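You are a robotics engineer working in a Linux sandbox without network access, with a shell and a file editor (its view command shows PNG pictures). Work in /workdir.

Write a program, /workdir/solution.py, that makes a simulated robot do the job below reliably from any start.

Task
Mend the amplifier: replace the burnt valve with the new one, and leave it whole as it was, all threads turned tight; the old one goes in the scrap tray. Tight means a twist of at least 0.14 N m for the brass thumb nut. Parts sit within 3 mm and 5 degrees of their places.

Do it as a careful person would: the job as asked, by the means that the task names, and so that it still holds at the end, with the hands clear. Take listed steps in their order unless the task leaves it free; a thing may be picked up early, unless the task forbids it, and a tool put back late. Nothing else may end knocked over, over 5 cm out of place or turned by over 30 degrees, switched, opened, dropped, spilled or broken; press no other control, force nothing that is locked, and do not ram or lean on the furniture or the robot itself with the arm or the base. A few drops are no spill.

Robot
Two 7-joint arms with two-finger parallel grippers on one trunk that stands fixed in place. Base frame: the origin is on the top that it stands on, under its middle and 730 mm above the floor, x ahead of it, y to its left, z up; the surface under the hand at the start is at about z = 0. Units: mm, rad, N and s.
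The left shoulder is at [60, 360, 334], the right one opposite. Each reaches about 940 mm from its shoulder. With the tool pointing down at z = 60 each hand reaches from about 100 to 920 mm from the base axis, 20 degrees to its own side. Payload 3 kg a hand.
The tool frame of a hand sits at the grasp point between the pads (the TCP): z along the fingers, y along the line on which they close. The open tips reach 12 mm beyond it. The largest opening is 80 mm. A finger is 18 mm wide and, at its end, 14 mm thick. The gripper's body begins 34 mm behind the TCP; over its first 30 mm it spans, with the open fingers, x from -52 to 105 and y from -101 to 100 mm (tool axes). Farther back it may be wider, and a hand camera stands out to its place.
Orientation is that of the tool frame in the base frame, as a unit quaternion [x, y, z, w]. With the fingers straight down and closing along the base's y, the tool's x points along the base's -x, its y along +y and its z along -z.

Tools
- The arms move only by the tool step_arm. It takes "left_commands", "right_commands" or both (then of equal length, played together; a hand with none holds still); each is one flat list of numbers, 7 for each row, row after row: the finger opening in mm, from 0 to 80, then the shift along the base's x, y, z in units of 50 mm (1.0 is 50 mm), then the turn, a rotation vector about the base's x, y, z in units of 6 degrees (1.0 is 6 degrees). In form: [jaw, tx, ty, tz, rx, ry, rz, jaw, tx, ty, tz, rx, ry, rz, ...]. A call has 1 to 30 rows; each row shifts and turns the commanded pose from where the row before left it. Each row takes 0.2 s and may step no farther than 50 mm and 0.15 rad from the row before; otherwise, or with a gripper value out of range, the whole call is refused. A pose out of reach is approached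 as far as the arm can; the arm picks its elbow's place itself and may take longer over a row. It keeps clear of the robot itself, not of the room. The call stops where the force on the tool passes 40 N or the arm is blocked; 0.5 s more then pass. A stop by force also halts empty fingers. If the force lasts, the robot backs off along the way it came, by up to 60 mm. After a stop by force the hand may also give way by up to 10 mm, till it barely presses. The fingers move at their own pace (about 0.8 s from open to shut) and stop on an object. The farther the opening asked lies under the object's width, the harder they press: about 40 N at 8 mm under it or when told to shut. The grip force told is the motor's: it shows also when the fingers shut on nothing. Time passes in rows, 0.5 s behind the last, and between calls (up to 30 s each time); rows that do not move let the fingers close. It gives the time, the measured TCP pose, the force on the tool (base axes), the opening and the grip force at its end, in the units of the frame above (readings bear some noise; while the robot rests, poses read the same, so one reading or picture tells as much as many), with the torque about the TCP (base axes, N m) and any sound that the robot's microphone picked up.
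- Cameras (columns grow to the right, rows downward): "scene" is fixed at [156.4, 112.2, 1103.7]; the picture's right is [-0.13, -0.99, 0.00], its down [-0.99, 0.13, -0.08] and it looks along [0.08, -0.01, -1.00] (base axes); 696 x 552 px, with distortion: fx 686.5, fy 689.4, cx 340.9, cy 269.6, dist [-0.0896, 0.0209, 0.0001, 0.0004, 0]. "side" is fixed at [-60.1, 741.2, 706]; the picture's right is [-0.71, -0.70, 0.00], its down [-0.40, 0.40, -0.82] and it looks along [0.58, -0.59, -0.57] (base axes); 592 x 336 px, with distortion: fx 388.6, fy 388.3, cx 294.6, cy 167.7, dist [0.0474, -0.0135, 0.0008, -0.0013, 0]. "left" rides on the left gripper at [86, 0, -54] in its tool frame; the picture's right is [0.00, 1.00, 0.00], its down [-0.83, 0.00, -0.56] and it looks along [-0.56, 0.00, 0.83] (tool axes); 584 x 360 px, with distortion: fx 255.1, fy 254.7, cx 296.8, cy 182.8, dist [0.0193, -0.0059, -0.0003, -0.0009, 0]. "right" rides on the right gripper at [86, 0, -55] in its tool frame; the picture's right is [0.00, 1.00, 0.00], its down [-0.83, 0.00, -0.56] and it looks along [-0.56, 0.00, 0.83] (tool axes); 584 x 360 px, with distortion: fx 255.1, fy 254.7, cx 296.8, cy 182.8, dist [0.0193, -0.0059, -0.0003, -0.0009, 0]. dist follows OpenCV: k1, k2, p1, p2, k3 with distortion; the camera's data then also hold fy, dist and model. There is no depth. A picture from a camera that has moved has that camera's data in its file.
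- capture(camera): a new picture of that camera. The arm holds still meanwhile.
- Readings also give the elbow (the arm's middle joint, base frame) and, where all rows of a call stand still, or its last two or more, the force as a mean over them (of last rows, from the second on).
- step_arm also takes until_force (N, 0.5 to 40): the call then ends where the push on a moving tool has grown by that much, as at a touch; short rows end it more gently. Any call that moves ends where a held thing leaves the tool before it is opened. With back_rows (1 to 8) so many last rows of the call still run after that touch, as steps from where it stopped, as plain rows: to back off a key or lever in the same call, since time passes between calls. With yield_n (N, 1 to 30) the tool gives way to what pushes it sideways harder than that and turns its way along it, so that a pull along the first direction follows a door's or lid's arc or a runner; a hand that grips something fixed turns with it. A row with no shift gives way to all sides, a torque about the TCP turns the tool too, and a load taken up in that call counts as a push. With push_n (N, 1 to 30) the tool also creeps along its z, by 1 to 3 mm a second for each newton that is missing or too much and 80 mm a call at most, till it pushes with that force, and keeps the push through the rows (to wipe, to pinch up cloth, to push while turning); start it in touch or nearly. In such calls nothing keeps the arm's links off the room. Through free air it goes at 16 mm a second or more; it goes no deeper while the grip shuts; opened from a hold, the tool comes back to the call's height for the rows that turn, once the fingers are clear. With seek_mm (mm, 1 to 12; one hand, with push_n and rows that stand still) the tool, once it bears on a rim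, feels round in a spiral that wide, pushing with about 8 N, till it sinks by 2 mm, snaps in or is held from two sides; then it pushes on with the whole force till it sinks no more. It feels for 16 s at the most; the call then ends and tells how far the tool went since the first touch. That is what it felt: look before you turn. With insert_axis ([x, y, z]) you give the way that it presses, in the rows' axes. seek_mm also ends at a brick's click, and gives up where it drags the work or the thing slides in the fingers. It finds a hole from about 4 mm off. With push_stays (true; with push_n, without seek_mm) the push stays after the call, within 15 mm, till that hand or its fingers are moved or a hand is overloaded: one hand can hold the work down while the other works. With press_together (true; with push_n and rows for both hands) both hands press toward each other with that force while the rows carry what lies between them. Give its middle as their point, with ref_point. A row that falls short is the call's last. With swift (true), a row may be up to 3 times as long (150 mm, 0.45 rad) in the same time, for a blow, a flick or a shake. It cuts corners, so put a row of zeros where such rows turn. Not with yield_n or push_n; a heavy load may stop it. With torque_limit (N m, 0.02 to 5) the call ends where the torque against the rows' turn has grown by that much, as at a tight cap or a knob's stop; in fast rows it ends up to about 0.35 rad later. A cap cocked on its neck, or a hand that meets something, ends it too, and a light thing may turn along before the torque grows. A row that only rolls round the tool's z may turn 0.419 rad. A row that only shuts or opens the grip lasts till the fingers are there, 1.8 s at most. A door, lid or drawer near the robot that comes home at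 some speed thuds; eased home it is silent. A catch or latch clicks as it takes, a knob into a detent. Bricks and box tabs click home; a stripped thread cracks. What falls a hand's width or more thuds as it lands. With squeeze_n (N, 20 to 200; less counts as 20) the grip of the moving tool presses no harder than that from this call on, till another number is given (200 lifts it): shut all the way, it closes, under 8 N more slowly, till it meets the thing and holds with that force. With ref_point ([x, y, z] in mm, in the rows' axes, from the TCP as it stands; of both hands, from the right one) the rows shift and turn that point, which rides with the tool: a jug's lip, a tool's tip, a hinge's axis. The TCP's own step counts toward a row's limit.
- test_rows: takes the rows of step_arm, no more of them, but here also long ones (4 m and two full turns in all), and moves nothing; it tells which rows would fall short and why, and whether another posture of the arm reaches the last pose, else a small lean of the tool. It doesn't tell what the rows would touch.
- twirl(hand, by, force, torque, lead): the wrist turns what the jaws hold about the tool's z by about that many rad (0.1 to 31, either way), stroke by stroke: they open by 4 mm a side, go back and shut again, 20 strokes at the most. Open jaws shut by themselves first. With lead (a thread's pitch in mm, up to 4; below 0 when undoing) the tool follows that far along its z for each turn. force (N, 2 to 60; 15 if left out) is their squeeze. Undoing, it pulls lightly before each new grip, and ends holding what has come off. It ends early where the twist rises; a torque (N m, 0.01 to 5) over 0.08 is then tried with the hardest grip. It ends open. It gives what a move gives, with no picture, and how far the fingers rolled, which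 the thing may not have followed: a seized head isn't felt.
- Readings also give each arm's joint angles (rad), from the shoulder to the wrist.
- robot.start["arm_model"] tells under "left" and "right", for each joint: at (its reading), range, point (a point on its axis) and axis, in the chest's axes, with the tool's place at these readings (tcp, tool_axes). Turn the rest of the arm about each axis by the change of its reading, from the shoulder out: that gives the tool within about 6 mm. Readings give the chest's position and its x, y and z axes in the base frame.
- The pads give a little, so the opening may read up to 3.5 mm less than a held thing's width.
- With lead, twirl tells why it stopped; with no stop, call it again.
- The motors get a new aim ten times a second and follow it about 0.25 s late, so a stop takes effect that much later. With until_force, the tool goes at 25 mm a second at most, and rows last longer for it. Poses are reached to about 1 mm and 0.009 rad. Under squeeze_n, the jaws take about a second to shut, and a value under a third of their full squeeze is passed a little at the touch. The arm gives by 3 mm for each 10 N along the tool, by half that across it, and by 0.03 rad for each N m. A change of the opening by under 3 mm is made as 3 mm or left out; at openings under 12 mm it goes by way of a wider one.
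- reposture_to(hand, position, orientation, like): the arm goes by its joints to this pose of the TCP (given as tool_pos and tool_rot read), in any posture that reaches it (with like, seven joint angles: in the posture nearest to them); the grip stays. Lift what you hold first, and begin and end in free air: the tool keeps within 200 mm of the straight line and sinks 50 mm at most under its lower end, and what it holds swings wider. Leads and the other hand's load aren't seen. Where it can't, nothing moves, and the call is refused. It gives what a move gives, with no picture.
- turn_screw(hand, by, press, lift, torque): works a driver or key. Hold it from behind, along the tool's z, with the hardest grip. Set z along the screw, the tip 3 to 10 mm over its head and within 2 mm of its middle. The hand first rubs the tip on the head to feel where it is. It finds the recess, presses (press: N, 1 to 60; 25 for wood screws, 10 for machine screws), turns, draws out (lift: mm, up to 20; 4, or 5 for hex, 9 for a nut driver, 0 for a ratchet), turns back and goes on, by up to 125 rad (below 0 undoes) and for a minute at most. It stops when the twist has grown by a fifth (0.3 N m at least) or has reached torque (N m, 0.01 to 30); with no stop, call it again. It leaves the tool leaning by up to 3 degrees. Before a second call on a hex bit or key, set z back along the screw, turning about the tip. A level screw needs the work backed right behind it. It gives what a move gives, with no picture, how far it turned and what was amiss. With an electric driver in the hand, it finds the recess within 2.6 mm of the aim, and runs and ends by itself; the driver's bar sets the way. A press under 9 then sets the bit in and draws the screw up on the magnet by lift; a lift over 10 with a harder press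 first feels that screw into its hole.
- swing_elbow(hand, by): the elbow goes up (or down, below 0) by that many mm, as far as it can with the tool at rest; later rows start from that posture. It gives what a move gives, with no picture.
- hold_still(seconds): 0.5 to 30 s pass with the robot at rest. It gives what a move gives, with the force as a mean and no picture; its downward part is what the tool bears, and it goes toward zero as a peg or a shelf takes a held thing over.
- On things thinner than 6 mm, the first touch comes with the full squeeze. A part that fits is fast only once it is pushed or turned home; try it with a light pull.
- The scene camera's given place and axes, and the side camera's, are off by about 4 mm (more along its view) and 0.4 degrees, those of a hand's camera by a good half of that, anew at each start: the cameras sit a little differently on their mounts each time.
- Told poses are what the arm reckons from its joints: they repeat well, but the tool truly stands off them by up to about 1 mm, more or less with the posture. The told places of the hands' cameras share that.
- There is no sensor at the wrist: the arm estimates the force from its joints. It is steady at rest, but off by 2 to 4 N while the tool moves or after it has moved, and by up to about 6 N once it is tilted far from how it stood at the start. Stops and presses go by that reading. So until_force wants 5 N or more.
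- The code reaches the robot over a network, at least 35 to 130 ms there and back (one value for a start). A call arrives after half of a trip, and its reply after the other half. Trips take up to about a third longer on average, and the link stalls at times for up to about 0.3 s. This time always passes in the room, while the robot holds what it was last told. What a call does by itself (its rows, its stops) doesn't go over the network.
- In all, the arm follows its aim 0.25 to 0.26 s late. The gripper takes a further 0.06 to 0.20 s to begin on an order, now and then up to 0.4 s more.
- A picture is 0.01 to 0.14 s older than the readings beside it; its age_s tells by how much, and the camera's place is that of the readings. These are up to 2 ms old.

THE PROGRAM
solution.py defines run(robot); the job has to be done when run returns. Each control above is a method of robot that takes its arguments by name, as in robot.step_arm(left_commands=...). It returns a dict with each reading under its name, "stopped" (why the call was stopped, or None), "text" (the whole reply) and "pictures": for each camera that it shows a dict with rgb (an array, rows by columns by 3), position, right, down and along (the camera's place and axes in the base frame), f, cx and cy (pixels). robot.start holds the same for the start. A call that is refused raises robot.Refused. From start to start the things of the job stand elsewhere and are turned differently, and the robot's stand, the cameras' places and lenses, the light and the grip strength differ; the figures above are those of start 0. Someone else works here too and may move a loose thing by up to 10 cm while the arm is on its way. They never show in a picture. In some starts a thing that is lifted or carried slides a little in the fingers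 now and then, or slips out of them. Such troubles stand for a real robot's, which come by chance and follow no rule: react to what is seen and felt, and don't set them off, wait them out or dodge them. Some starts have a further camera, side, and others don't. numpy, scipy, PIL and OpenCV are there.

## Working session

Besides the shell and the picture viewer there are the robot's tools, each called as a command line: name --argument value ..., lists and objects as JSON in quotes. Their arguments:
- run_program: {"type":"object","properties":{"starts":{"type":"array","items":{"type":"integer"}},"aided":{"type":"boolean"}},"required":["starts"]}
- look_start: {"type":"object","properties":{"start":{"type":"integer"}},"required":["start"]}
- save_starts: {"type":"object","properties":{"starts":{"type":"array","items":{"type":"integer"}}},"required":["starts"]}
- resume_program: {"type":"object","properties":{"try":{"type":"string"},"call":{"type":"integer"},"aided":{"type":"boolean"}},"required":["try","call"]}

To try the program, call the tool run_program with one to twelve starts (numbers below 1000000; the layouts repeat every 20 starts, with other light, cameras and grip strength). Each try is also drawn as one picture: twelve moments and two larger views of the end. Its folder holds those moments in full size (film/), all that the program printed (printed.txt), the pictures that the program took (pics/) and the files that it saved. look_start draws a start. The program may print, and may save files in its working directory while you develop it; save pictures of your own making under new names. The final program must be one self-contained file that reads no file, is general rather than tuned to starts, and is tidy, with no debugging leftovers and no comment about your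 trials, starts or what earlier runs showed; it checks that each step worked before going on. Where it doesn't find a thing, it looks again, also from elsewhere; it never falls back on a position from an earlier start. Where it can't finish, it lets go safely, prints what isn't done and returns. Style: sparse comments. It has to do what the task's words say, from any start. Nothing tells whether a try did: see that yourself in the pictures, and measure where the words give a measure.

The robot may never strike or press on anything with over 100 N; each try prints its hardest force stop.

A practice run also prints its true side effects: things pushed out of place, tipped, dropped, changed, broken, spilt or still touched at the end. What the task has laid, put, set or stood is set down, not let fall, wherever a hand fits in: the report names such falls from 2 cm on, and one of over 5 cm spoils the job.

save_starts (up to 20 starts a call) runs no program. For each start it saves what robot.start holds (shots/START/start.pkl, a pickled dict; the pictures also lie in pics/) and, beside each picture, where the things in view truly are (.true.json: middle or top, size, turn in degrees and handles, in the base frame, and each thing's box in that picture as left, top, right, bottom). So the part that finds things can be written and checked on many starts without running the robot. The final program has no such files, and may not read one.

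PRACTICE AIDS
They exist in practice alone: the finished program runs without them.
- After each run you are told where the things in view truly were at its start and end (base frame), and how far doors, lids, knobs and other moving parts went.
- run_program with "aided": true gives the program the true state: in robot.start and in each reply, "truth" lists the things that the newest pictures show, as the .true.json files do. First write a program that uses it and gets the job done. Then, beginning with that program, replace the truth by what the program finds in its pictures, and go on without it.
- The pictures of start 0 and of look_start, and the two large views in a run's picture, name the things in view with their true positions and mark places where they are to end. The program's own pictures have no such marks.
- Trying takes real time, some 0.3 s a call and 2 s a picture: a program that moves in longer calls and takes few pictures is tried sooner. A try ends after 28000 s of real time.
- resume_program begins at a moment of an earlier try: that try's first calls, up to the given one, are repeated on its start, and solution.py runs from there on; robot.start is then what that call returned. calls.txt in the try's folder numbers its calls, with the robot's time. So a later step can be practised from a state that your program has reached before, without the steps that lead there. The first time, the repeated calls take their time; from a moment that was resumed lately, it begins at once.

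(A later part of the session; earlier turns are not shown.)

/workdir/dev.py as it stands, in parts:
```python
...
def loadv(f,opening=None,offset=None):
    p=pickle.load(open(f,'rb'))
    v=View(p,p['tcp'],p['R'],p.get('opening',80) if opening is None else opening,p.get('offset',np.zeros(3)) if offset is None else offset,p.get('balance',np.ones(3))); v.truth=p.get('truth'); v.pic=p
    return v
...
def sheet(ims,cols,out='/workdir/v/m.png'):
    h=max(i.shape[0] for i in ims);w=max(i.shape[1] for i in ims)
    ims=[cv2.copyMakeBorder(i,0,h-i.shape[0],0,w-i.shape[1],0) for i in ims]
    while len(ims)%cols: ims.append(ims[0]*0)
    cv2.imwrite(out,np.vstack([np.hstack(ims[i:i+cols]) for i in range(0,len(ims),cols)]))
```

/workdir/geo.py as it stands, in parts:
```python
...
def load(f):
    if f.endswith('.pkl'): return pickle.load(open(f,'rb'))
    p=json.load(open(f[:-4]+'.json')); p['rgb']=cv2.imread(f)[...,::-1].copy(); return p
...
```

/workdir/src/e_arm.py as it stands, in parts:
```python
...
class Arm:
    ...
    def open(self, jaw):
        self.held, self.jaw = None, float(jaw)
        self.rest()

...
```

run_program --starts '[0,1,2,3,6,11]' --aided true

```text
start 0: the program ran to its end; ended at 575 s after 383 calls; force stops 0; side effects: none; picture: runs/053_start0/film.png
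truly, at the start (base frame, mm): valve cage middle [352.0, 125.0, 117.0], turned -90.0 degrees; new valve middle [389.0, 397.0, 25.0], turned -123.0 degrees; output valve middle [352.0, 125.0, 93.0], turned -90.0 degrees; rectifier valve middle [352.0, 69.0, 90.0], turned -90.0 degrees; valve shield middle [352.0, 181.0, 98.0], turned -90.0 degrees; brass thumb nut middle [352.0, 249.0, 70.0], turned -90.0 degrees; brass thumb nut middle [352.0, 1.0, 70.0], turned -90.0 degrees; scrap tray top [439.0, -165.0, 14.0], turned -90.0 degrees; leaflet middle [604.0, 125.0, 143.0], turned -90.0 degrees; scrap tray middle [439.0, -165.0, 24.0], turned -90.0 degrees; amplifier chassis middle [385.0, 125.0, 66.0], turned -90.0 degrees
truly, at the end (base frame, mm): valve cage middle [245.0, -141.0, 67.0], turned -90.0 degrees; new valve middle [354.0, 181.0, 88.0], turned -89.0 degrees; output valve middle [353.0, 125.0, 93.0], turned -90.0 degrees; rectifier valve middle [353.0, 69.0, 90.0], turned -90.0 degrees; valve shield middle [353.0, 181.0, 98.0], turned -90.0 degrees; brass thumb nut middle [383.0, 257.0, 67.0], turned 169.0 degrees; brass thumb nut middle [382.0, -8.0, 67.0], turned 58.0 degrees; burnt valve middle [435.0, -172.0, 28.0], turned -152.0 degrees; scrap tray top [440.0, -165.0, 14.0], turned -90.0 degrees
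inject 27 ([427.0, 375.0, 52.0], 131.0, 0)
! 269 ['fit_new_valve', 'plug_valve_in'] injected slip
cage belief (-50, 50, 12)
! 339 ['put_on_cage', 'need'] the cage wasn't found
! 345 ['put_on_cage', 'need'] the cage wasn't found
! 351 ['put_on_cage', 'need'] the cage wasn't found
! 358 ['put_on_cage', 'travel'] the left arm can't reach
! 363 ['put_on_cage', 'travel'] the left arm can't reach
! 365 ['recover', 'check'] the left arm can't reach
! 368 ['put_on_cage', 'travel'] the left arm can't reach
! 370 ['recover', 'check'] the left arm can't reach
! 373 ['put_on_cage', 'travel'] the left arm can't reach
! 375 ['recover', 'check'] the left arm can't reach
! 378 ['put_on_cage', 'travel'] the left arm can't reach
! 380 ['recover', 'check'] the left arm can't reach
Stopped because the left arm can't reach. Not done: put on the cage

start 1: the program crashed; ended at 349 s after 243 calls; force stops 0; side effects: none; picture: runs/053_start1/film.png
truly, at the start (base frame, mm): valve cage middle [352.0, 75.0, 117.0], turned -90.0 degrees; new valve middle [261.0, 184.0, 25.0], turned -173.0 degrees; output valve middle [352.0, 75.0, 93.0], turned -90.0 degrees; rectifier valve middle [352.0, 19.0, 90.0], turned -90.0 degrees; valve shield middle [352.0, 131.0, 98.0], turned -90.0 degrees; brass thumb nut middle [352.0, 199.0, 70.0], turned -90.0 degrees; brass thumb nut middle [352.0, -49.0, 70.0], turned -90.0 degrees; scrap tray top [439.0, -215.0, 14.0], turned -90.0 degrees; leaflet middle [604.0, 75.0, 143.0], turned -90.0 degrees; scrap tray middle [439.0, -215.0, 24.0], turned -90.0 degrees; amplifier chassis middle [385.0, 75.0, 66.0], turned -90.0 degrees; blue job board middle [440.0, 75.0, 13.0], turned -90.0 degrees
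truly, at the end (base frame, mm): valve cage middle [245.0, -166.0, 67.0], turned -90.0 degrees; new valve middle [274.0, 251.0, 25.0], turned -116.0 degrees; output valve middle [353.0, 75.0, 93.0], turned -90.0 degrees; rectifier valve middle [353.0, 19.0, 90.0], turned -90.0 degrees; valve shield middle [399.0, -108.0, 48.0], turned -90.0 degrees; brass thumb nut middle [382.0, 206.0, 67.0], turned 59.0 degrees; brass thumb nut middle [379.0, -58.0, 67.0], turned -93.0 degrees; burnt valve middle [434.0, -229.0, 28.0], turned -154.0 degrees; scrap tray top [440.0, -215.0, 14.0], turned -90.0 degrees; amplifier chassis middle [386.0, 75.0, 66.0], turned -90.0 degrees; blue job board middle [440.0, 75.0, 13.0], turned -90.0 degrees; leaflet middle [604.0, 75.0, 143.0], turned -90.0 degrees
! 215 ['fit_new_valve', 'stand_valve_up'] the right arm can't reach
! 216 ['recover', 'put_back'] the right arm can't reach
! 222 ['fit_new_valve', 'use'] the right arm can't reach
! 224 ['recover', 'check'] the right arm can't reach
! 225 ['fit_new_valve', 'use'] the right arm can't reach
! 227 ['recover', 'check'] the right arm can't reach
! 228 ['fit_new_valve', 'use'] the right arm can't reach
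! 230 ['recover', 'check'] the right arm can't reach
! 231 ['fit_new_valve', 'use'] the right arm can't reach
! 233 ['recover', 'check'] the right arm can't reach
! 234 ['fit_new_valve', 'use'] the right arm can't reach
! 236 ['recover', 'check'] the right arm can't reach
! 237 ['fit_new_valve', 'use'] the right arm can't reach
! 239 ['recover', 'check'] the right arm can't reach
! 240 ['fit_new_valve', 'use'] the right arm can't reach
! 242 ['recover', 'check'] the right arm can't reach
Stopped because the right arm can't reach. Not done: plug the new valve in; put on the shield; put on the cage
! 243 ['unwind', 'travel'] the right arm can't reach
Traceback (most recent call last):
  File "solution.py", line 1431, in run
    job.park(job.right)
    ~~~~~~~~^^^^^^^^^^^
  File "solution.py", line 759, in park
    arm.unwind()
    ~~~~~~~~~~^^
  File "solution.py", line 739, in unwind
    self.travel(at(self.shoulder + 420 * X, 400), DOWN, 80)
    ~~~~~~~~~~~^^^^^^^^^^^^^^^^^^^^^^^^^^^^^^^^^^^^^^^^^^^^
  File "solution.py", line 670, in travel
    self.fly(at(self.aim, height), self.aim_axes, step)
    ~~~~~~~~^^^^^^^^^^^^^^^^^^^^^^^^^^^^^^^^^^^^^^^^^^^
  File "solution.py", line 663, in fly
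    self.move(p, axes, step)
    ~~~~~~~~~^^^^^^^^^^^^^^^
  File "solution.py", line 653, in move
    return self.follow(between(self.pose, [pose], step, swing), **options)
           ~~~~~~~~~~~^^^^^^^^^^^^^^^^^^^^^^^^^^^^^^^^^^^^^^^^^^^^^^^^^^^^
  File "solution.py", line 644, in follow
    check(not short, f"the {self.side} arm can't reach")
    ~~~~~^^^^^^^^^^^^^^^^^^^^^^^^^^^^^^^^^^^^^^^^^^^^^^^
  File "solution.py", line 74, in check
    raise Trouble(fault)
<run_path>.Trouble: the right arm can't reach

start 2: the program ran to its end; ended at 616 s after 398 calls; force stops 0; side effects: none; picture: runs/053_start2/film.png
truly, at the start (base frame, mm): valve cage middle [352.0, 75.0, 117.0], turned -90.0 degrees; new valve middle [353.0, 257.0, 25.0], turned -56.0 degrees; output valve middle [352.0, 75.0, 93.0], turned -90.0 degrees; rectifier valve middle [352.0, 19.0, 90.0], turned -90.0 degrees; valve shield middle [352.0, 131.0, 98.0], turned -90.0 degrees; brass thumb nut middle [352.0, 199.0, 70.0], turned -90.0 degrees; brass thumb nut middle [352.0, -49.0, 70.0], turned -90.0 degrees; scrap tray top [439.0, -215.0, 14.0], turned -90.0 degrees; leaflet middle [604.0, 75.0, 143.0], turned -90.0 degrees; scrap tray middle [439.0, -215.0, 24.0], turned -90.0 degrees; amplifier chassis middle [385.0, 75.0, 66.0], turned -90.0 degrees
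truly, at the end (base frame, mm): valve cage middle [352.0, 76.0, 117.0], turned -90.0 degrees; new valve middle [353.0, 131.0, 87.0], turned -89.0 degrees; output valve middle [353.0, 75.0, 93.0], turned -90.0 degrees; rectifier valve middle [353.0, 19.0, 90.0], turned -90.0 degrees; valve shield middle [353.0, 131.0, 98.0], turned -90.0 degrees; brass thumb nut middle [383.0, 207.0, 67.0], turned -90.0 degrees; brass thumb nut middle [382.0, -59.0, 67.0], turned -145.0 degrees; burnt valve middle [432.0, -212.0, 28.0], turned -153.0 degrees; scrap tray top [440.0, -215.0, 14.0], turned -90.0 degrees
inject 33 ([427.0, 324.0, 52.0], 104.0, 0)
! 292 ['fit_new_valve', 'plug_valve_in'] injected slip
cage belief (50, -60, -15)

start 3: the program ran to its end; ended at 571 s after 392 calls; force stops 0; side effects: none; picture: runs/053_start3/film.png
truly, at the start (base frame, mm): valve cage middle [352.0, 25.0, 117.0], turned -90.0 degrees; new valve middle [390.0, 294.0, 25.0], turned 89.0 degrees; output valve middle [352.0, 25.0, 93.0], turned -90.0 degrees; rectifier valve middle [353.0, -31.0, 90.0], turned -90.0 degrees; valve shield middle [352.0, 81.0, 98.0], turned -90.0 degrees; brass thumb nut middle [352.0, 149.0, 70.0], turned -90.0 degrees; brass thumb nut middle [353.0, -99.0, 70.0], turned -90.0 degrees; scrap tray top [440.0, -265.0, 14.0], turned -90.0 degrees; leaflet middle [604.0, 25.0, 143.0], turned -90.0 degrees; scrap tray middle [440.0, -265.0, 24.0], turned -90.0 degrees; amplifier chassis middle [385.0, 25.0, 66.0], turned -90.0 degrees; blue job board middle [440.0, 25.0, 13.0], turned -90.0 degrees
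truly, at the end (base frame, mm): valve cage middle [353.0, 26.0, 117.0], turned -90.0 degrees; new valve middle [353.0, 81.0, 88.0], turned -90.0 degrees; output valve middle [353.0, 25.0, 93.0], turned -90.0 degrees; rectifier valve middle [353.0, -31.0, 90.0], turned -90.0 degrees; valve shield middle [353.0, 81.0, 98.0], turned -90.0 degrees; brass thumb nut middle [385.0, 156.0, 67.0], turned 62.0 degrees; brass thumb nut middle [383.0, -111.0, 67.0], turned -43.0 degrees; burnt valve middle [424.0, -277.0, 29.0], turned -160.0 degrees; scrap tray top [440.0, -265.0, 14.0], turned -90.0 degrees
inject 22 ([427.0, 275.0, 52.0], 103.0, 0)
! 265 ['fit_new_valve', 'plug_valve_in'] injected slip
cage belief (0, -90, 0)
! 333 ['put_on_cage', 'need'] the cage wasn't found
! 339 ['put_on_cage', 'need'] the cage wasn't found
! 345 ['put_on_cage', 'need'] the cage wasn't found
! 351 ['put_on_cage', 'need'] the cage wasn't found
! 357 ['put_on_cage', 'need'] the cage wasn't found
! 363 ['put_on_cage', 'need'] the cage wasn't found
! 369 ['put_on_cage', 'need'] the cage wasn't found

start 6: the program ran to its end; ended at 512 s after 341 calls; force stops 0; side effects: none; picture: runs/053_start6/film.png
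truly, at the start (base frame, mm): valve cage middle [352.0, 25.0, 117.0], turned -90.0 degrees; new valve middle [262.0, 155.0, 25.0], turned 53.0 degrees; output valve middle [352.0, 25.0, 93.0], turned -90.0 degrees; rectifier valve middle [352.0, -31.0, 90.0], turned -90.0 degrees; valve shield middle [352.0, 81.0, 98.0], turned -90.0 degrees; brass thumb nut middle [352.0, 149.0, 70.0], turned -90.0 degrees; brass thumb nut middle [352.0, -99.0, 70.0], turned -90.0 degrees; scrap tray top [439.0, -265.0, 14.0], turned -90.0 degrees; leaflet middle [604.0, 25.0, 143.0], turned -90.0 degrees; scrap tray middle [439.0, -265.0, 24.0], turned -90.0 degrees; amplifier chassis middle [385.0, 25.0, 66.0], turned -90.0 degrees; blue job board middle [440.0, 25.0, 13.0], turned -90.0 degrees
truly, at the end (base frame, mm): valve cage middle [352.0, 25.0, 117.0], turned -90.0 degrees; new valve middle [353.0, 81.0, 88.0], turned -89.0 degrees; output valve middle [353.0, 25.0, 93.0], turned -90.0 degrees; rectifier valve middle [353.0, -31.0, 90.0], turned -90.0 degrees; valve shield middle [353.0, 81.0, 98.0], turned -90.0 degrees; brass thumb nut middle [385.0, 153.0, 67.0], turned 9.0 degrees; brass thumb nut middle [383.0, -110.0, 67.0], turned 25.0 degrees; burnt valve middle [426.0, -262.0, 28.0], turned -159.0 degrees; scrap tray top [439.0, -265.0, 14.0], turned -90.0 degrees
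inject 18 ([427.0, 273.0, 52.0], 133.0, 0)
! 258 ['fit_new_valve', 'plug_valve_in'] injected slip
cage belief (60, 0, 0)

start 11: the program ran to its end; ended at 517 s after 351 calls; force stops 0; side effects: none; picture: runs/053_start11/film.png
truly, at the start (base frame, mm): valve cage middle [352.0, 75.0, 117.0], turned -90.0 degrees; new valve middle [337.0, 367.0, 25.0], turned 105.0 degrees; output valve middle [352.0, 75.0, 93.0], turned -90.0 degrees; rectifier valve middle [352.0, 19.0, 90.0], turned -90.0 degrees; valve shield middle [352.0, 131.0, 98.0], turned -90.0 degrees; brass thumb nut middle [352.0, 199.0, 70.0], turned -90.0 degrees; brass thumb nut middle [352.0, -49.0, 70.0], turned -90.0 degrees; scrap tray top [439.0, -215.0, 14.0], turned -90.0 degrees; scrap tray middle [439.0, -215.0, 24.0], turned -90.0 degrees; leaflet middle [604.0, 75.0, 143.0], turned -90.0 degrees
truly, at the end (base frame, mm): valve cage middle [353.0, 74.0, 117.0], turned -90.0 degrees; new valve middle [353.0, 130.0, 88.0], turned -89.0 degrees; output valve middle [353.0, 75.0, 93.0], turned -90.0 degrees; rectifier valve middle [353.0, 19.0, 90.0], turned -90.0 degrees; valve shield middle [353.0, 131.0, 98.0], turned -90.0 degrees; brass thumb nut middle [383.0, 207.0, 67.0], turned 127.0 degrees; brass thumb nut middle [381.0, -58.0, 67.0], turned -161.0 degrees; burnt valve middle [433.0, -222.0, 28.0], turned -155.0 degrees; scrap tray top [440.0, -215.0, 14.0], turned -90.0 degrees
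inject 40 ([426.0, 326.0, 52.0], 103.0, 0)
! 266 ['fit_new_valve', 'plug_valve_in'] injected slip
cage belief (30, 30, 25)
```

```bash
cd /workdir && f() { awk -v a=$2 -v b=$3 '/^[0-9]+ /{n=$1} n>=a&&n<=b' runs/$1/log.txt | grep -v " PIC " | sed -E 's/ F \[[^]]*\] T \[[^]]*\]//; s/ +/ /g; s/\[ /[/g; s/ \]/]/g; s/hand out of reach, approached as far as the arm can//' | cut -c1-260; }; f 053_start1 198 226; python - <<'E'
import pickle
d=pickle.load(open('/workdir/shots/0/start.pkl','rb'))
for s in ('left','right'): print([j['range'] for j in d['arm_model'][s]['joints']] if 'joints' in d['arm_model'][s] else d['arm_model'][s])
E
```

```text
198 297.8 l look_down/travel/fly at [441. 273.1 375.8] op 79.8 0.1 j [0.07 -0.12 0.09 2.06 0.1 1.79 0.15] 
 = find_valve [255.79 183.98 187.] <- ['[399.5 274.98 463.98]', '[440. -216. 0.]']
200 299.3 l look_down/travel/fly at [360.7 183.6 265.5] op 79.8 0.0 j [0.18 -0.17 0.22 2.42 0.25 1.47 0.29] 
201 300.2 l look_down/travel/fly at [360.9 183.8 206.4] op 79.8 0.0 j [0.19 -0.07 0.22 2.48 0.25 1.3 0.27] 
 = find_valve [259.17 184.23 187.5] <- ['[255.79 183.98 187.]', '[440. -216. 0.]']
203 301.9 l unwind/travel/fly at [361.1 183.5 266.7] op 79.8 0.0 j [0.18 -0.18 0.21 2.42 0.25 1.46 0.29] 
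204 303.9 l unwind/travel/fly at [480.1 360.5 399.9] op 79.8 0.1 j [0.01 -0.43 -0.01 2.34 -0. 1.23 -0.] 
205 306.2 l plan_carry/park/fly at [349.7 614. 440.3] op 79.8 0.2 j [-0.22 -0.61 -0.39 2.33 -0.22 1.39 -0.51] 
 = reaches True <- []
 = plan_carry (<<run_path>.Arm object at 0x7f854fc4a490>, (180, 0, 8, 5, 0), <<run_path>.Rod object at 0x7f854ee7bed0>) <- []
207 312.0 r grasp_valve/travel/fly at [250.3 183.3 265.4] op 43.9 0.0 j [-0.79 -0.39 1.95 2.03 0.42 1.01 0.82] 
208 313.4 r grasp_valve/travel/fly at [251.2 183.9 130.7] op 43.9 0.0 j [-1.06 -0.58 2.28 2.09 0.64 0.76 0.68] 
 = find_valve [255.4 184.06 186.5] <- ['[259.17 184.23 187.5]']
210 314.6 r grasp_valve/travel/fly at [247.5 183.3 65.4] op 43.9 0.1 j [-1.14 -0.71 2.39 2.06 0.78 0.68 0.61] 
 = find_valve [257.12 183.91 187.5] <- ['[255.4 184.06 186.5]']
212 316.6 r stand_valve_up/grasp_valve/approach {'until_force': 9} at [249. 183.4 30.3] op 43.9 0.0 j [-1.2 -0.77 2.47 2.04 0.83 0.63 0.56] 
213 318.2 r grasp_valve/take/grip {'squeeze_n': 30} at [249.1 183.4 30.2] op 26.4 26.3 j [-1.2 -0.77 2.47 2.04 0.83 0.63 0.56] 
214 319.6 r stand_valve_up/set_rod_down/fly at [249.1 183.3 110.9] op 26.4 27.1 j [-1.09 -0.61 2.32 2.09 0.68 0.73 0.66] 
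215 322.0 r stand_valve_up/set_rod_down/fly at [267. 240.5 110.9] op 26.4 26.7 j [-1.64 -0.58 2.86 1.88 0.24 0.71 -0.05] ['right : row 9 (row 9: the arm would meet the other arm; sho']
!!! TROUBLE ("the right arm can't reach",) ['attempt', 'fit_new_valve', 'stand_valve_up', 'set_rod_down', 'fly', 'check']
216 322.7 r attempt/recover/put_back at [267.1 240.5 112.1] op 26.4 26.7 j [-1.64 -0.58 2.86 1.88 0.24 0.72 -0.04] ['right : row 1 (row 1: the arm would meet the other arm; sho']
!!! TROUBLE ("the right arm can't reach",) ['attempt', 'recover', 'put_back', 'check']
217 326.7 r recover/g/touch {'until_force': 5.5} at [267.6 240.5 39.9] op 26.4 27.2 j [-1.36 -0.82 2.57 1.82 0.67 0.7 -0.3] ['stopped in row 17 (right hand): the force on the tool changed by as much as was asked; the commanded pose now ']
218 327.7 r recover/g/touch at [267.2 240.1 39.6] op 26.4 27.1 j [-1.35 -0.82 2.57 1.82 0.66 0.7 -0.3] 
219 328.4 r recover/g/touch at [267.1 240.1 39.9] op 26.4 27.2 j [-1.36 -0.82 2.57 1.82 0.67 0.7 -0.3] 
 = touch 39.9 <- []
220 329.4 r attempt/recover/open at [267.6 239.9 39.7] op 34.6 0.1 j [-1.36 -0.82 2.57 1.82 0.66 0.7 -0.3] 
221 330.9 r attempt/recover at [266.9 240. 100.1] op 34.6 0.0 j [-1.6 -0.6 2.82 1.88 0.28 0.7 -0.07] 
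222 331.6 r unwind/travel/fly at [267.3 240. 99.8] op 34.6 0.1 j [-1.6 -0.61 2.82 1.88 0.28 0.7 -0.08] ['right : row 1 (row 1: the arm would meet the other arm; sho']
!!! TROUBLE ("the right arm can't reach",) ['attempt', 'fit_new_valve', 'use', 'park', 'unwind', 'travel', 'fly', 'check']
223 332.6 r attempt/recover/open at [267.3 240. 99.7] op 42.6 0.0 j [-1.6 -0.61 2.82 1.88 0.28 0.7 -0.08] 
224 333.4 r attempt/recover at [267.3 240. 99.8] op 42.6 0.1 j [-1.6 -0.61 2.82 1.88 0.28 0.7 -0.08] ['right : row 1 (row 1: the arm would meet the other arm; sho']
!!! TROUBLE ("the right arm can't reach",) ['attempt', 'recover', 'check']
225 334.1 r unwind/travel/fly at [267.3 240. 99.8] op 42.6 0.1 j [-1.6 -0.61 2.82 1.88 0.28 0.7 -0.08] ['right : row 1 (row 1: the arm would meet the other arm; sho']
!!! TROUBLE ("the right arm can't reach",) ['attempt', 'fit_new_valve', 'use', 'park', 'unwind', 'travel', 'fly', 'check']
226 335.1 r attempt/recover/open at [267.3 240. 99.7] op 50.5 0.1 j [-1.6 -0.61 2.82 1.88 0.28 0.7 -0.08] 
{'at': [-0.09652, -0.17244, -0.00262, 2.18323, -0.00087, 1.13028, -0.10018], 'range': [[-2.86234, 2.86234], [-1.72788, 1.72788], [-2.86234, 2.86234], [0.10472, 3.03687], [-2.86234, 2.86234], [-0.57596, 3.12414], [-3.64774, 2.07694]], 'point': [[60.0, 360.0, 0.0], [60.0, 360.0, 0.0], [6.0, 354.8, 311.3], [86.9, 362.8, 325.5], [467.6, 400.6, 236.6], [467.6, 400.6, 236.6], [555.2, 409.3, 129.6]], 'axis': [[0.0, 0.0, -1.0], [-0.0963, 0.9954, 0.0], [0.1708, 0.0165, -0.9852], [-0.0989, 0.9951, -0.0005], [-0.9003, -0.0893, 0.4259], [-0.0986, 0.9951, 0.0003], [-0.0004, -0.0004, 1.0]], 'slides': [False, False, False, False, False, False, False], 'tcp': [555.3, 409.4, 29.6], 'tool_axes': [[-1.0, 0.0015, -0.0004], [0.0015, 1.0, 0.0004], [0.0004, 0.0004, -1.0]]}
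{'at': [0.37996, 0.02199, 0.08447, 1.85092, -0.00175, 1.26885, 0.46478], 'range': [[-2.86234, 2.86234], [-1.72788, 1.72788], [-2.86234, 2.86234], [0.10472, 3.03687], [-2.86234, 2.86234], [-0.57596, 3.12414], [-3.64774, 2.07694]], 'point': [[60.0, -360.0, 0.0], [60.0, -360.0, 0.0], [66.5, -357.4, 316.0], [140.2, -320.5, 314.1], [489.9, -145.2, 278.7], [489.9, -145.2, 278.7], [568.5, -105.7, 171.7]], 'axis': [[0.0, 0.0, 1.0], [-0.3709, 0.9287, 0.0], [0.0205, 0.0082, 0.9998], [-0.448, 0.8941, 0.0019], [0.8533, 0.4282, -0.2975], [-0.4484, 0.8938, 0.0001], [-0.0002, 0.0, -1.0]], 'slides': [False, False, False, False, False, False, False], 'tcp': [568.5, -105.7, 71.7], 'tool_axes': [[-1.0, -0.0003, 0.0002], [-0.0003, 1.0, 0.0], [-0.0002, 0.0, -1.0]]}
```

```bash
cd /workdir && f() { awk -v a=$2 -v b=$3 '/^[0-9]+ /{n=$1} n>=a&&n<=b' runs/$1/log.txt | grep -v " PIC " | sed -E 's/ F \[[^]]*\] T \[[^]]*\]//; s/ +/ /g; s/\[ /[/g; s/ \]/]/g; s/hand out of reach, approached as far as the arm can//' | cut -c1-240; }; f 053_start0 346 365; cat > t.py <<'E'
from dev import *
ims=[]
for r,n in (('053_start0','0339'),('053_start3','0333')):
    v=loadv(glob.glob(f'runs/{r}/p{n}*')[0]); ims.append(np.clip(v.rgb[...,::-1],0,255).astype(np.uint8))
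sheet(ims,2)
E
python t.py
```

```text
346 504.8 l attempt/recover/open at [187.9 -55.6 270.9] op 67.6 0.0 j [0.56 -0.34 0.7 2.52 0.28 0.9 -0.3] 
347 505.7 l attempt/recover at [187.2 -55.7 330.7] op 67.6 0.0 j [0.55 -0.44 0.67 2.43 0.3 1.08 -0.33] 
348 508.9 l look_down/travel/fly at [433.7 124.8 336.7] op 79.8 0.1 j [0.1 0.01 0.35 2.01 0.24 1.66 0.41] 
 = fit_chassis [352.27 124.2 0.08] <- ['[352.49 124.09 0.03]']
350 511.9 l put_on_cage/travel/fly at [185.6 -55.9 270.8] op 59.6 0.0 j [0.56 -0.34 0.7 2.52 0.28 0.91 -0.3] 
 = find_cage None <- []
!!! TROUBLE ("the cage wasn't found",) ['attempt', 'put_on_cage', 'need']
352 513.7 l attempt/recover/open at [186.1 -55.6 271.1] op 67.6 0.0 j [0.56 -0.34 0.7 2.52 0.28 0.9 -0.3] 
353 514.7 l attempt/recover at [186. -55.5 330.3] op 67.6 0.0 j [0.58 -0.43 0.64 2.43 0.29 1.08 -0.32] 
354 517.7 l look_down/travel/fly at [433.7 124.1 336.9] op 79.8 0.1 j [0.13 0.01 0.31 2.02 0.24 1.65 0.4] 
 = fit_chassis [352.82 124.36 0.] <- ['[352.27 124.2 0.08]']
356 520.9 l put_on_cage/travel/fly at [186.3 -55.7 270.8] op 59.6 0.0 j [0.56 -0.34 0.71 2.52 0.28 0.9 -0.3] 
 = find_cage [281.93 -488.59 -89.8] <- []
358 523.2 l put_on_cage/travel/fly at [212.2 -188.4 239.4] op 59.6 0.0 j [0.51 0.25 0.82 2.09 -0.24 0.89 0.52] ['left : row 4 (row 4: the arm would meet the other arm; shor']
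!!! TROUBLE ("the left arm can't reach",) ['attempt', 'put_on_cage', 'travel', 'fly', 'check']
359 524.2 l attempt/recover/open at [212.3 -188.5 240.2] op 67.6 0.2 j [0.51 0.25 0.82 2.1 -0.23 0.89 0.52] 
360 526.8 l attempt/recover at [211.2 -188.8 300.6] op 67.6 0.1 j [1.55 0.1 -0.25 2.03 0.02 1.02 0.34] 
361 529.3 l look_down/travel/fly at [433. 124.8 337.] op 79.8 0.1 j [1.2 0.01 -0.75 2.02 0.25 1.66 0.39] 
 = fit_chassis [352.58 124.26 0.04] <- ['[352.82 124.36 0.]']
363 532.9 l put_on_cage/travel/fly at [272.4 -396.6 279.9] op 59.6 0.0 j [1.38 1.11 -0.37 0.48 0.41 1.61 1.22] ['left : row 13 (row 13: the arm is stretched; short by 11.0 ']
!!! TROUBLE ("the left arm can't reach",) ['attempt', 'put_on_cage', 'travel', 'fly', 'check']
364 533.9 l attempt/recover/open at [272.4 -396.5 280.3] op 67.6 0.1 j [1.38 1.11 -0.37 0.47 0.41 1.61 1.22] 
365 534.7 l attempt/recover at [272.1 -394.4 290.1] op 67.6 0.1 j [1.37 1.11 -0.37 0.44 0.41 1.64 1.22] ['left : row 1 (row 1: the arm is stretched; short by 21.0 mm']
!!! TROUBLE ("the left arm can't reach",) ['attempt', 'recover', 'check']
```

View /workdir/v/m.png

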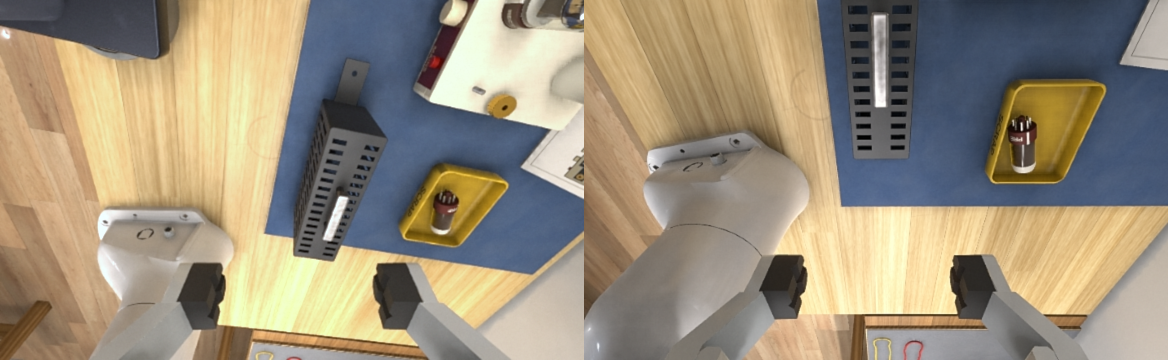

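```bash
cd /workdir && wc -l src/* && cat build.sh && cat src/a_base.py src/a_const.py src/b_view.py
```

```text
   76 src/a_base.py
   21 src/a_const.py
  119 src/b_view.py
  258 src/c_find.py
   60 src/d_plan.py
  211 src/e_arm.py
  686 src/f_job.py
 1431 total
#!/bin/bash
# build.sh exp | dev | final
cd /workdir
case $1 in
 exp) cat src/[a-e]_*.py dbg.py body.py > solution.py;;
 dev) cat src/[a-z]_*.py dbg.py > solution.py; [ -n "$2" ] && cat $2 >> solution.py;;
 final) cat src/[a-z]_*.py > solution.py;;
esac
python -m py_compile solution.py && wc -l solution.py
"""Replaces the burnt valve of the amplifier. Lengths in mm, angles in degrees."""
import contextlib
import itertools
import re

import cv2
import numpy as np
from scipy import ndimage
from scipy.optimize import least_squares
from scipy.spatial.transform import Rotation

X, Y, Z = np.eye(3)
DOWN = np.diag([-1.0, 1.0, -1.0])


class Trouble(Exception):
    """A step went wrong and may be tried again."""


class Knock(Trouble):
    """An arm ran into something."""


def turn(axis, angle):
    return Rotation.from_rotvec(np.radians(angle) * axis).as_matrix()


def rz(angle):
    return turn(Z, angle)


def ry(angle):
    return turn(Y, angle)


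def pointing(yaw, lean=0):
    """Tool axes: fingers down, the hand leaning toward the bearing yaw."""
    return rz(yaw) @ ry(lean) @ DOWN


def wrap(angle):
    return (angle + 180) % 360 - 180


def at(p, z):
    return np.array([p[0], p[1], z], float)


def unit(v):
    return v / np.linalg.norm(v, axis=-1, keepdims=True)


def apart(a, b):
    return float(np.hypot(a[0] - b[0], a[1] - b[1]))


def bearing(v):
    return float(np.degrees(np.arctan2(v[1], v[0])))


def place(pose, points):
    """Points of a thing that stands at pose = (x, y, yaw), in the base frame."""
    return np.asarray(points, float) @ rz(pose[2]).T + at(pose, 0)


def need(thing, what):
    if thing is None:
        raise Trouble(f"{what} wasn't found")
    return thing


def check(good, fault):
    if not good:
        raise Trouble(fault)


FINGER_PARTS = ([(-2, 13), (16, 13), (16, -12), (-2, -12)], [(-2, -8), (17, -8), (34, -36), (-2, -36)])
CAMERA, CAMERA_LEAN = np.array([86, 0, -54.5]), 34
CELL = 2.0
CLEAR_Z, CARRY_Z = 266.0, 235.0

# Boxes are (x0, x1, y0, y1) in a thing's own axes. The amplifier's start under the middle of its cage.
MAT_Z, MAT_WARM = 10.0, -0.1
CHASSIS, CHASSIS_Z = (-38.6, 117.4, -145, 145), 60.0
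FITTINGS = [((44, 112, -45, 126), 122), ((68, 102, -113, -79), 113), ((-20, 20, -74, 20), 140), ((-53, -37, -135, -20), 50)]
CAGE_BODY, CAGE_FOOT, HANDLE = ((-28, 28, -90, 90), 154), (-28, 28, -138, 138), (-7, 7, -36, 36)
STUD_Y, NUT_TOP, NUT_WIDTH, SOCKET_Y = 124.0, 77.0, 21.0, 56.0
TIGHT = 0.22
TRAY, TRAY_Z = (-50, 50, -65, 65), 38.0
BLOCK, BLOCK_Z = (-22, 22, -22, 22), 26.0
VALVE_Z, BASE_RADIUS = 25.0, 16.0
SHIELD, WALL = (-20, 20, -20, 20), (0, 1000, -2000, 2000)

# Heights of the TCP, with the part standing on the mat or the chassis.
CAGE_GRIP, SHIELD_GRIP, NUT_GRIP, VALVE_GRIP = 111.0, 62.0, 17.5, 53.0


class View:
    """A picture of a hand camera, with the pose and opening of that hand."""

    def __init__(self, picture, tcp, axes, opening, offset, balance):
        self.rgb = (picture["rgb"] * balance).astype(np.float32)
        self.tcp, self.tool, self.opening = tcp, axes, opening
        self.eye = np.array(picture["position"], float) + axes @ offset
        self.axes = Rotation.from_matrix([picture[k] for k in ("right", "down", "along")]).as_matrix()
        self.focal = np.array([picture["f"], picture.get("fy", picture["f"])])
        self.centre = np.array([picture["cx"], picture["cy"]])
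        self.dist = np.array(picture.get("dist", np.zeros(5)), float)
        r, g, b = np.moveaxis(cv2.GaussianBlur(self.rgb, (0, 0), 0.8), 2, 0) + 6
        self.grey = (r + g + b) / 3
        self.light = np.log(self.grey)
        self.warm = (r - b) / (r + b)
        self.red = (r - g) / (r + g)
        self.free = np.pad(np.ones(np.array(self.grey.shape) - 2, np.float32), 1)
        for side in (1, -1):
            for part in FINGER_PARTS:
                self.hide([(x, side * (opening / 2 + y), z) for x in (-11, 11) for y, z in part])

    def hide(self, corners):
        """Leaves out what lies behind these corners, given in tool axes."""
        cv2.fillConvexPoly(self.free, cv2.convexHull(self.project(self.from_tool(corners)).astype(np.int32)), 0)
        return self

    def from_tool(self, points):
        return np.asarray(points, float) @ self.tool.T + self.tcp

    def project(self, points):
        p = (np.asarray(points, float) - self.eye) @ self.axes.T
        xy = np.clip(p[..., :2] / np.maximum(p[..., 2:], 1), -2, 2)
        x, y, (k1, k2, p1, p2, k3) = xy[..., 0], xy[..., 1], self.dist
        r = x * x + y * y
        bend = 1 + r * (k1 + r * (k2 + r * k3))
        u = x * bend + 2 * p1 * x * y + p2 * (r + 2 * x * x)
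        v = y * bend + 2 * p2 * x * y + p1 * (r + 2 * y * y)
        return np.stack([u, v], -1) * self.focal + self.centre

    @staticmethod
    def pixels(image, uv):
        return ndimage.map_coordinates(image, [uv[..., 1], uv[..., 0]], order=1)

    def sample(self, image, points):
        """Values of the image at these points; nan where they are out of sight."""
        uv = self.project(points)
        return np.where(self.pixels(self.free, uv) > 0.99, self.pixels(image, uv), np.nan)


def segment(a, b, step=3.0):
    """Pairs of near points along an edge that is brighter on its left, as the camera sees it."""
    a, b = np.array(a, float), np.array(b, float)
    count = max(2, int(np.linalg.norm(b - a) / step))
    points = a + (b - a) * (np.arange(count)[:, None] + 0.5) / count
    return np.stack([points, points + 0.2 * unit(b - a)], 1)


def rectangle(x0, x1, y0, y1, z, step=3.0, corner=0.0):
    c = corner
    return np.concatenate([segment((x0 + c, y0, z), (x1 - c, y0, z), step), segment((x1, y0 + c, z), (x1, y1 - c, z), step),
                           segment((x1 - c, y1, z), (x0 + c, y1, z), step), segment((x0, y1 - c, z), (x0, y0 + c, z), step)])


def ring(radius, z, count=48):
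    a = np.linspace(0, 2 * np.pi, count, endpoint=False)[:, None] + [0, 0.01]
    return np.stack([radius * np.cos(a), radius * np.sin(a), z + 0 * a], -1)


def fit_edges(view, image, outline, guess, reaches, contrast, spread=None, masked=True):
    """Fits outline(x) to the edges of the image. Returns x and the share of it that lies on an edge."""
    x = guess = np.array(guess, float)
    pull = np.zeros(len(x)) if spread is None else 1 / np.array(spread, float)
    for reach in reaches:
        uv = view.project(outline(x))
        normal = unit(uv[:, 1] - uv[:, 0])[:, ::-1] * [1, -1]
        steps = np.arange(-reach - 1, reach + 1.01, 0.5)
        line = uv[:, :1] + steps[:, None] * normal[:, None]
        profile = view.pixels(image, line)
        slope = profile[:, 4:] - profile[:, :-4]
        best = np.argmax(slope[:, 1:-1] * (1 - 0.4 * (steps[3:-3] / reach) ** 2), 1) + 1
        a, b, c = (slope[np.arange(len(best)), best + k] for k in (-1, 0, 1))
        shift = steps[best + 2] + 0.25 * np.clip((a - c) / np.minimum(a - 2 * b + c, -1e-6), -2, 2)
        seen = view.pixels(view.free if masked else np.ones_like(image), line).min(1) > 0.99
        good = seen & (b > contrast)
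        if good.sum() < 2 * len(x) + 2:
            return x, 0.0
        found, normal = (uv[:, 0] + shift[:, None] * normal)[good], normal[good]

        def misfit(x):
            return ((view.project(outline(x)[good, 0]) - found) * normal).sum(1)

        x = least_squares(lambda d: np.r_[misfit(x + d), (x + d - guess) * pull], 0 * x,
                          loss="cauchy", f_scale=max(0.5, reach / 4), max_nfev=25).x + x
    return x, float((np.abs(misfit(x)) < 1).sum() / max(seen.sum(), 0.4 * len(seen)))


def camera_offset(view):
    """How far the camera truly sits off its told place (tool axes), from the borders of the finger pads."""
    a, b = view.opening / 2 + 9.4, view.opening / 2 + 8.0
    borders = np.concatenate([segment((9.2, a, 6), (9.2, a, -4), 0.7), segment((7, b, -5.6), (-4, b, -5.6), 0.7),
                              segment((9.2, -a, -4), (9.2, -a, 6), 0.7), segment((-4, -b, -5.6), (7, -b, -5.6), 0.7)])
    span = np.arange(-9.0, 9.1)
    trials = np.stack(np.meshgrid(span, span, span), -1).reshape(-1, 1, 3)
    points = borders[::3, 0]
    outward = 0.9 * np.sign(points[:, 1:2]) * Y
    finger, pad = (view.pixels(view.light, view.project(view.from_tool(points + s * outward - trials))) for s in (1, -1))
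    guess = trials[np.argmax(np.minimum(finger - pad, 0.6).mean(1)), 0]
    return fit_edges(view, view.grey, lambda d: view.from_tool(borders - d), guess, (3, 2), 4, masked=False)


def white_balance(view):
    """Gains that make the white fingers grey."""
    spots = [(9.2, side * (view.opening / 2 + y), z) for side in (1, -1) for y in (10.8, 11.6) for z in range(-3, 6)]
    uv = view.project(view.from_tool(spots))
    colours = np.stack([view.pixels(view.rgb[..., k], uv) for k in range(3)], -1)
    colour = colours[np.argsort(colours.max(1))[:len(colours) // 2]].mean(0)
    return colour.mean() / colour
```

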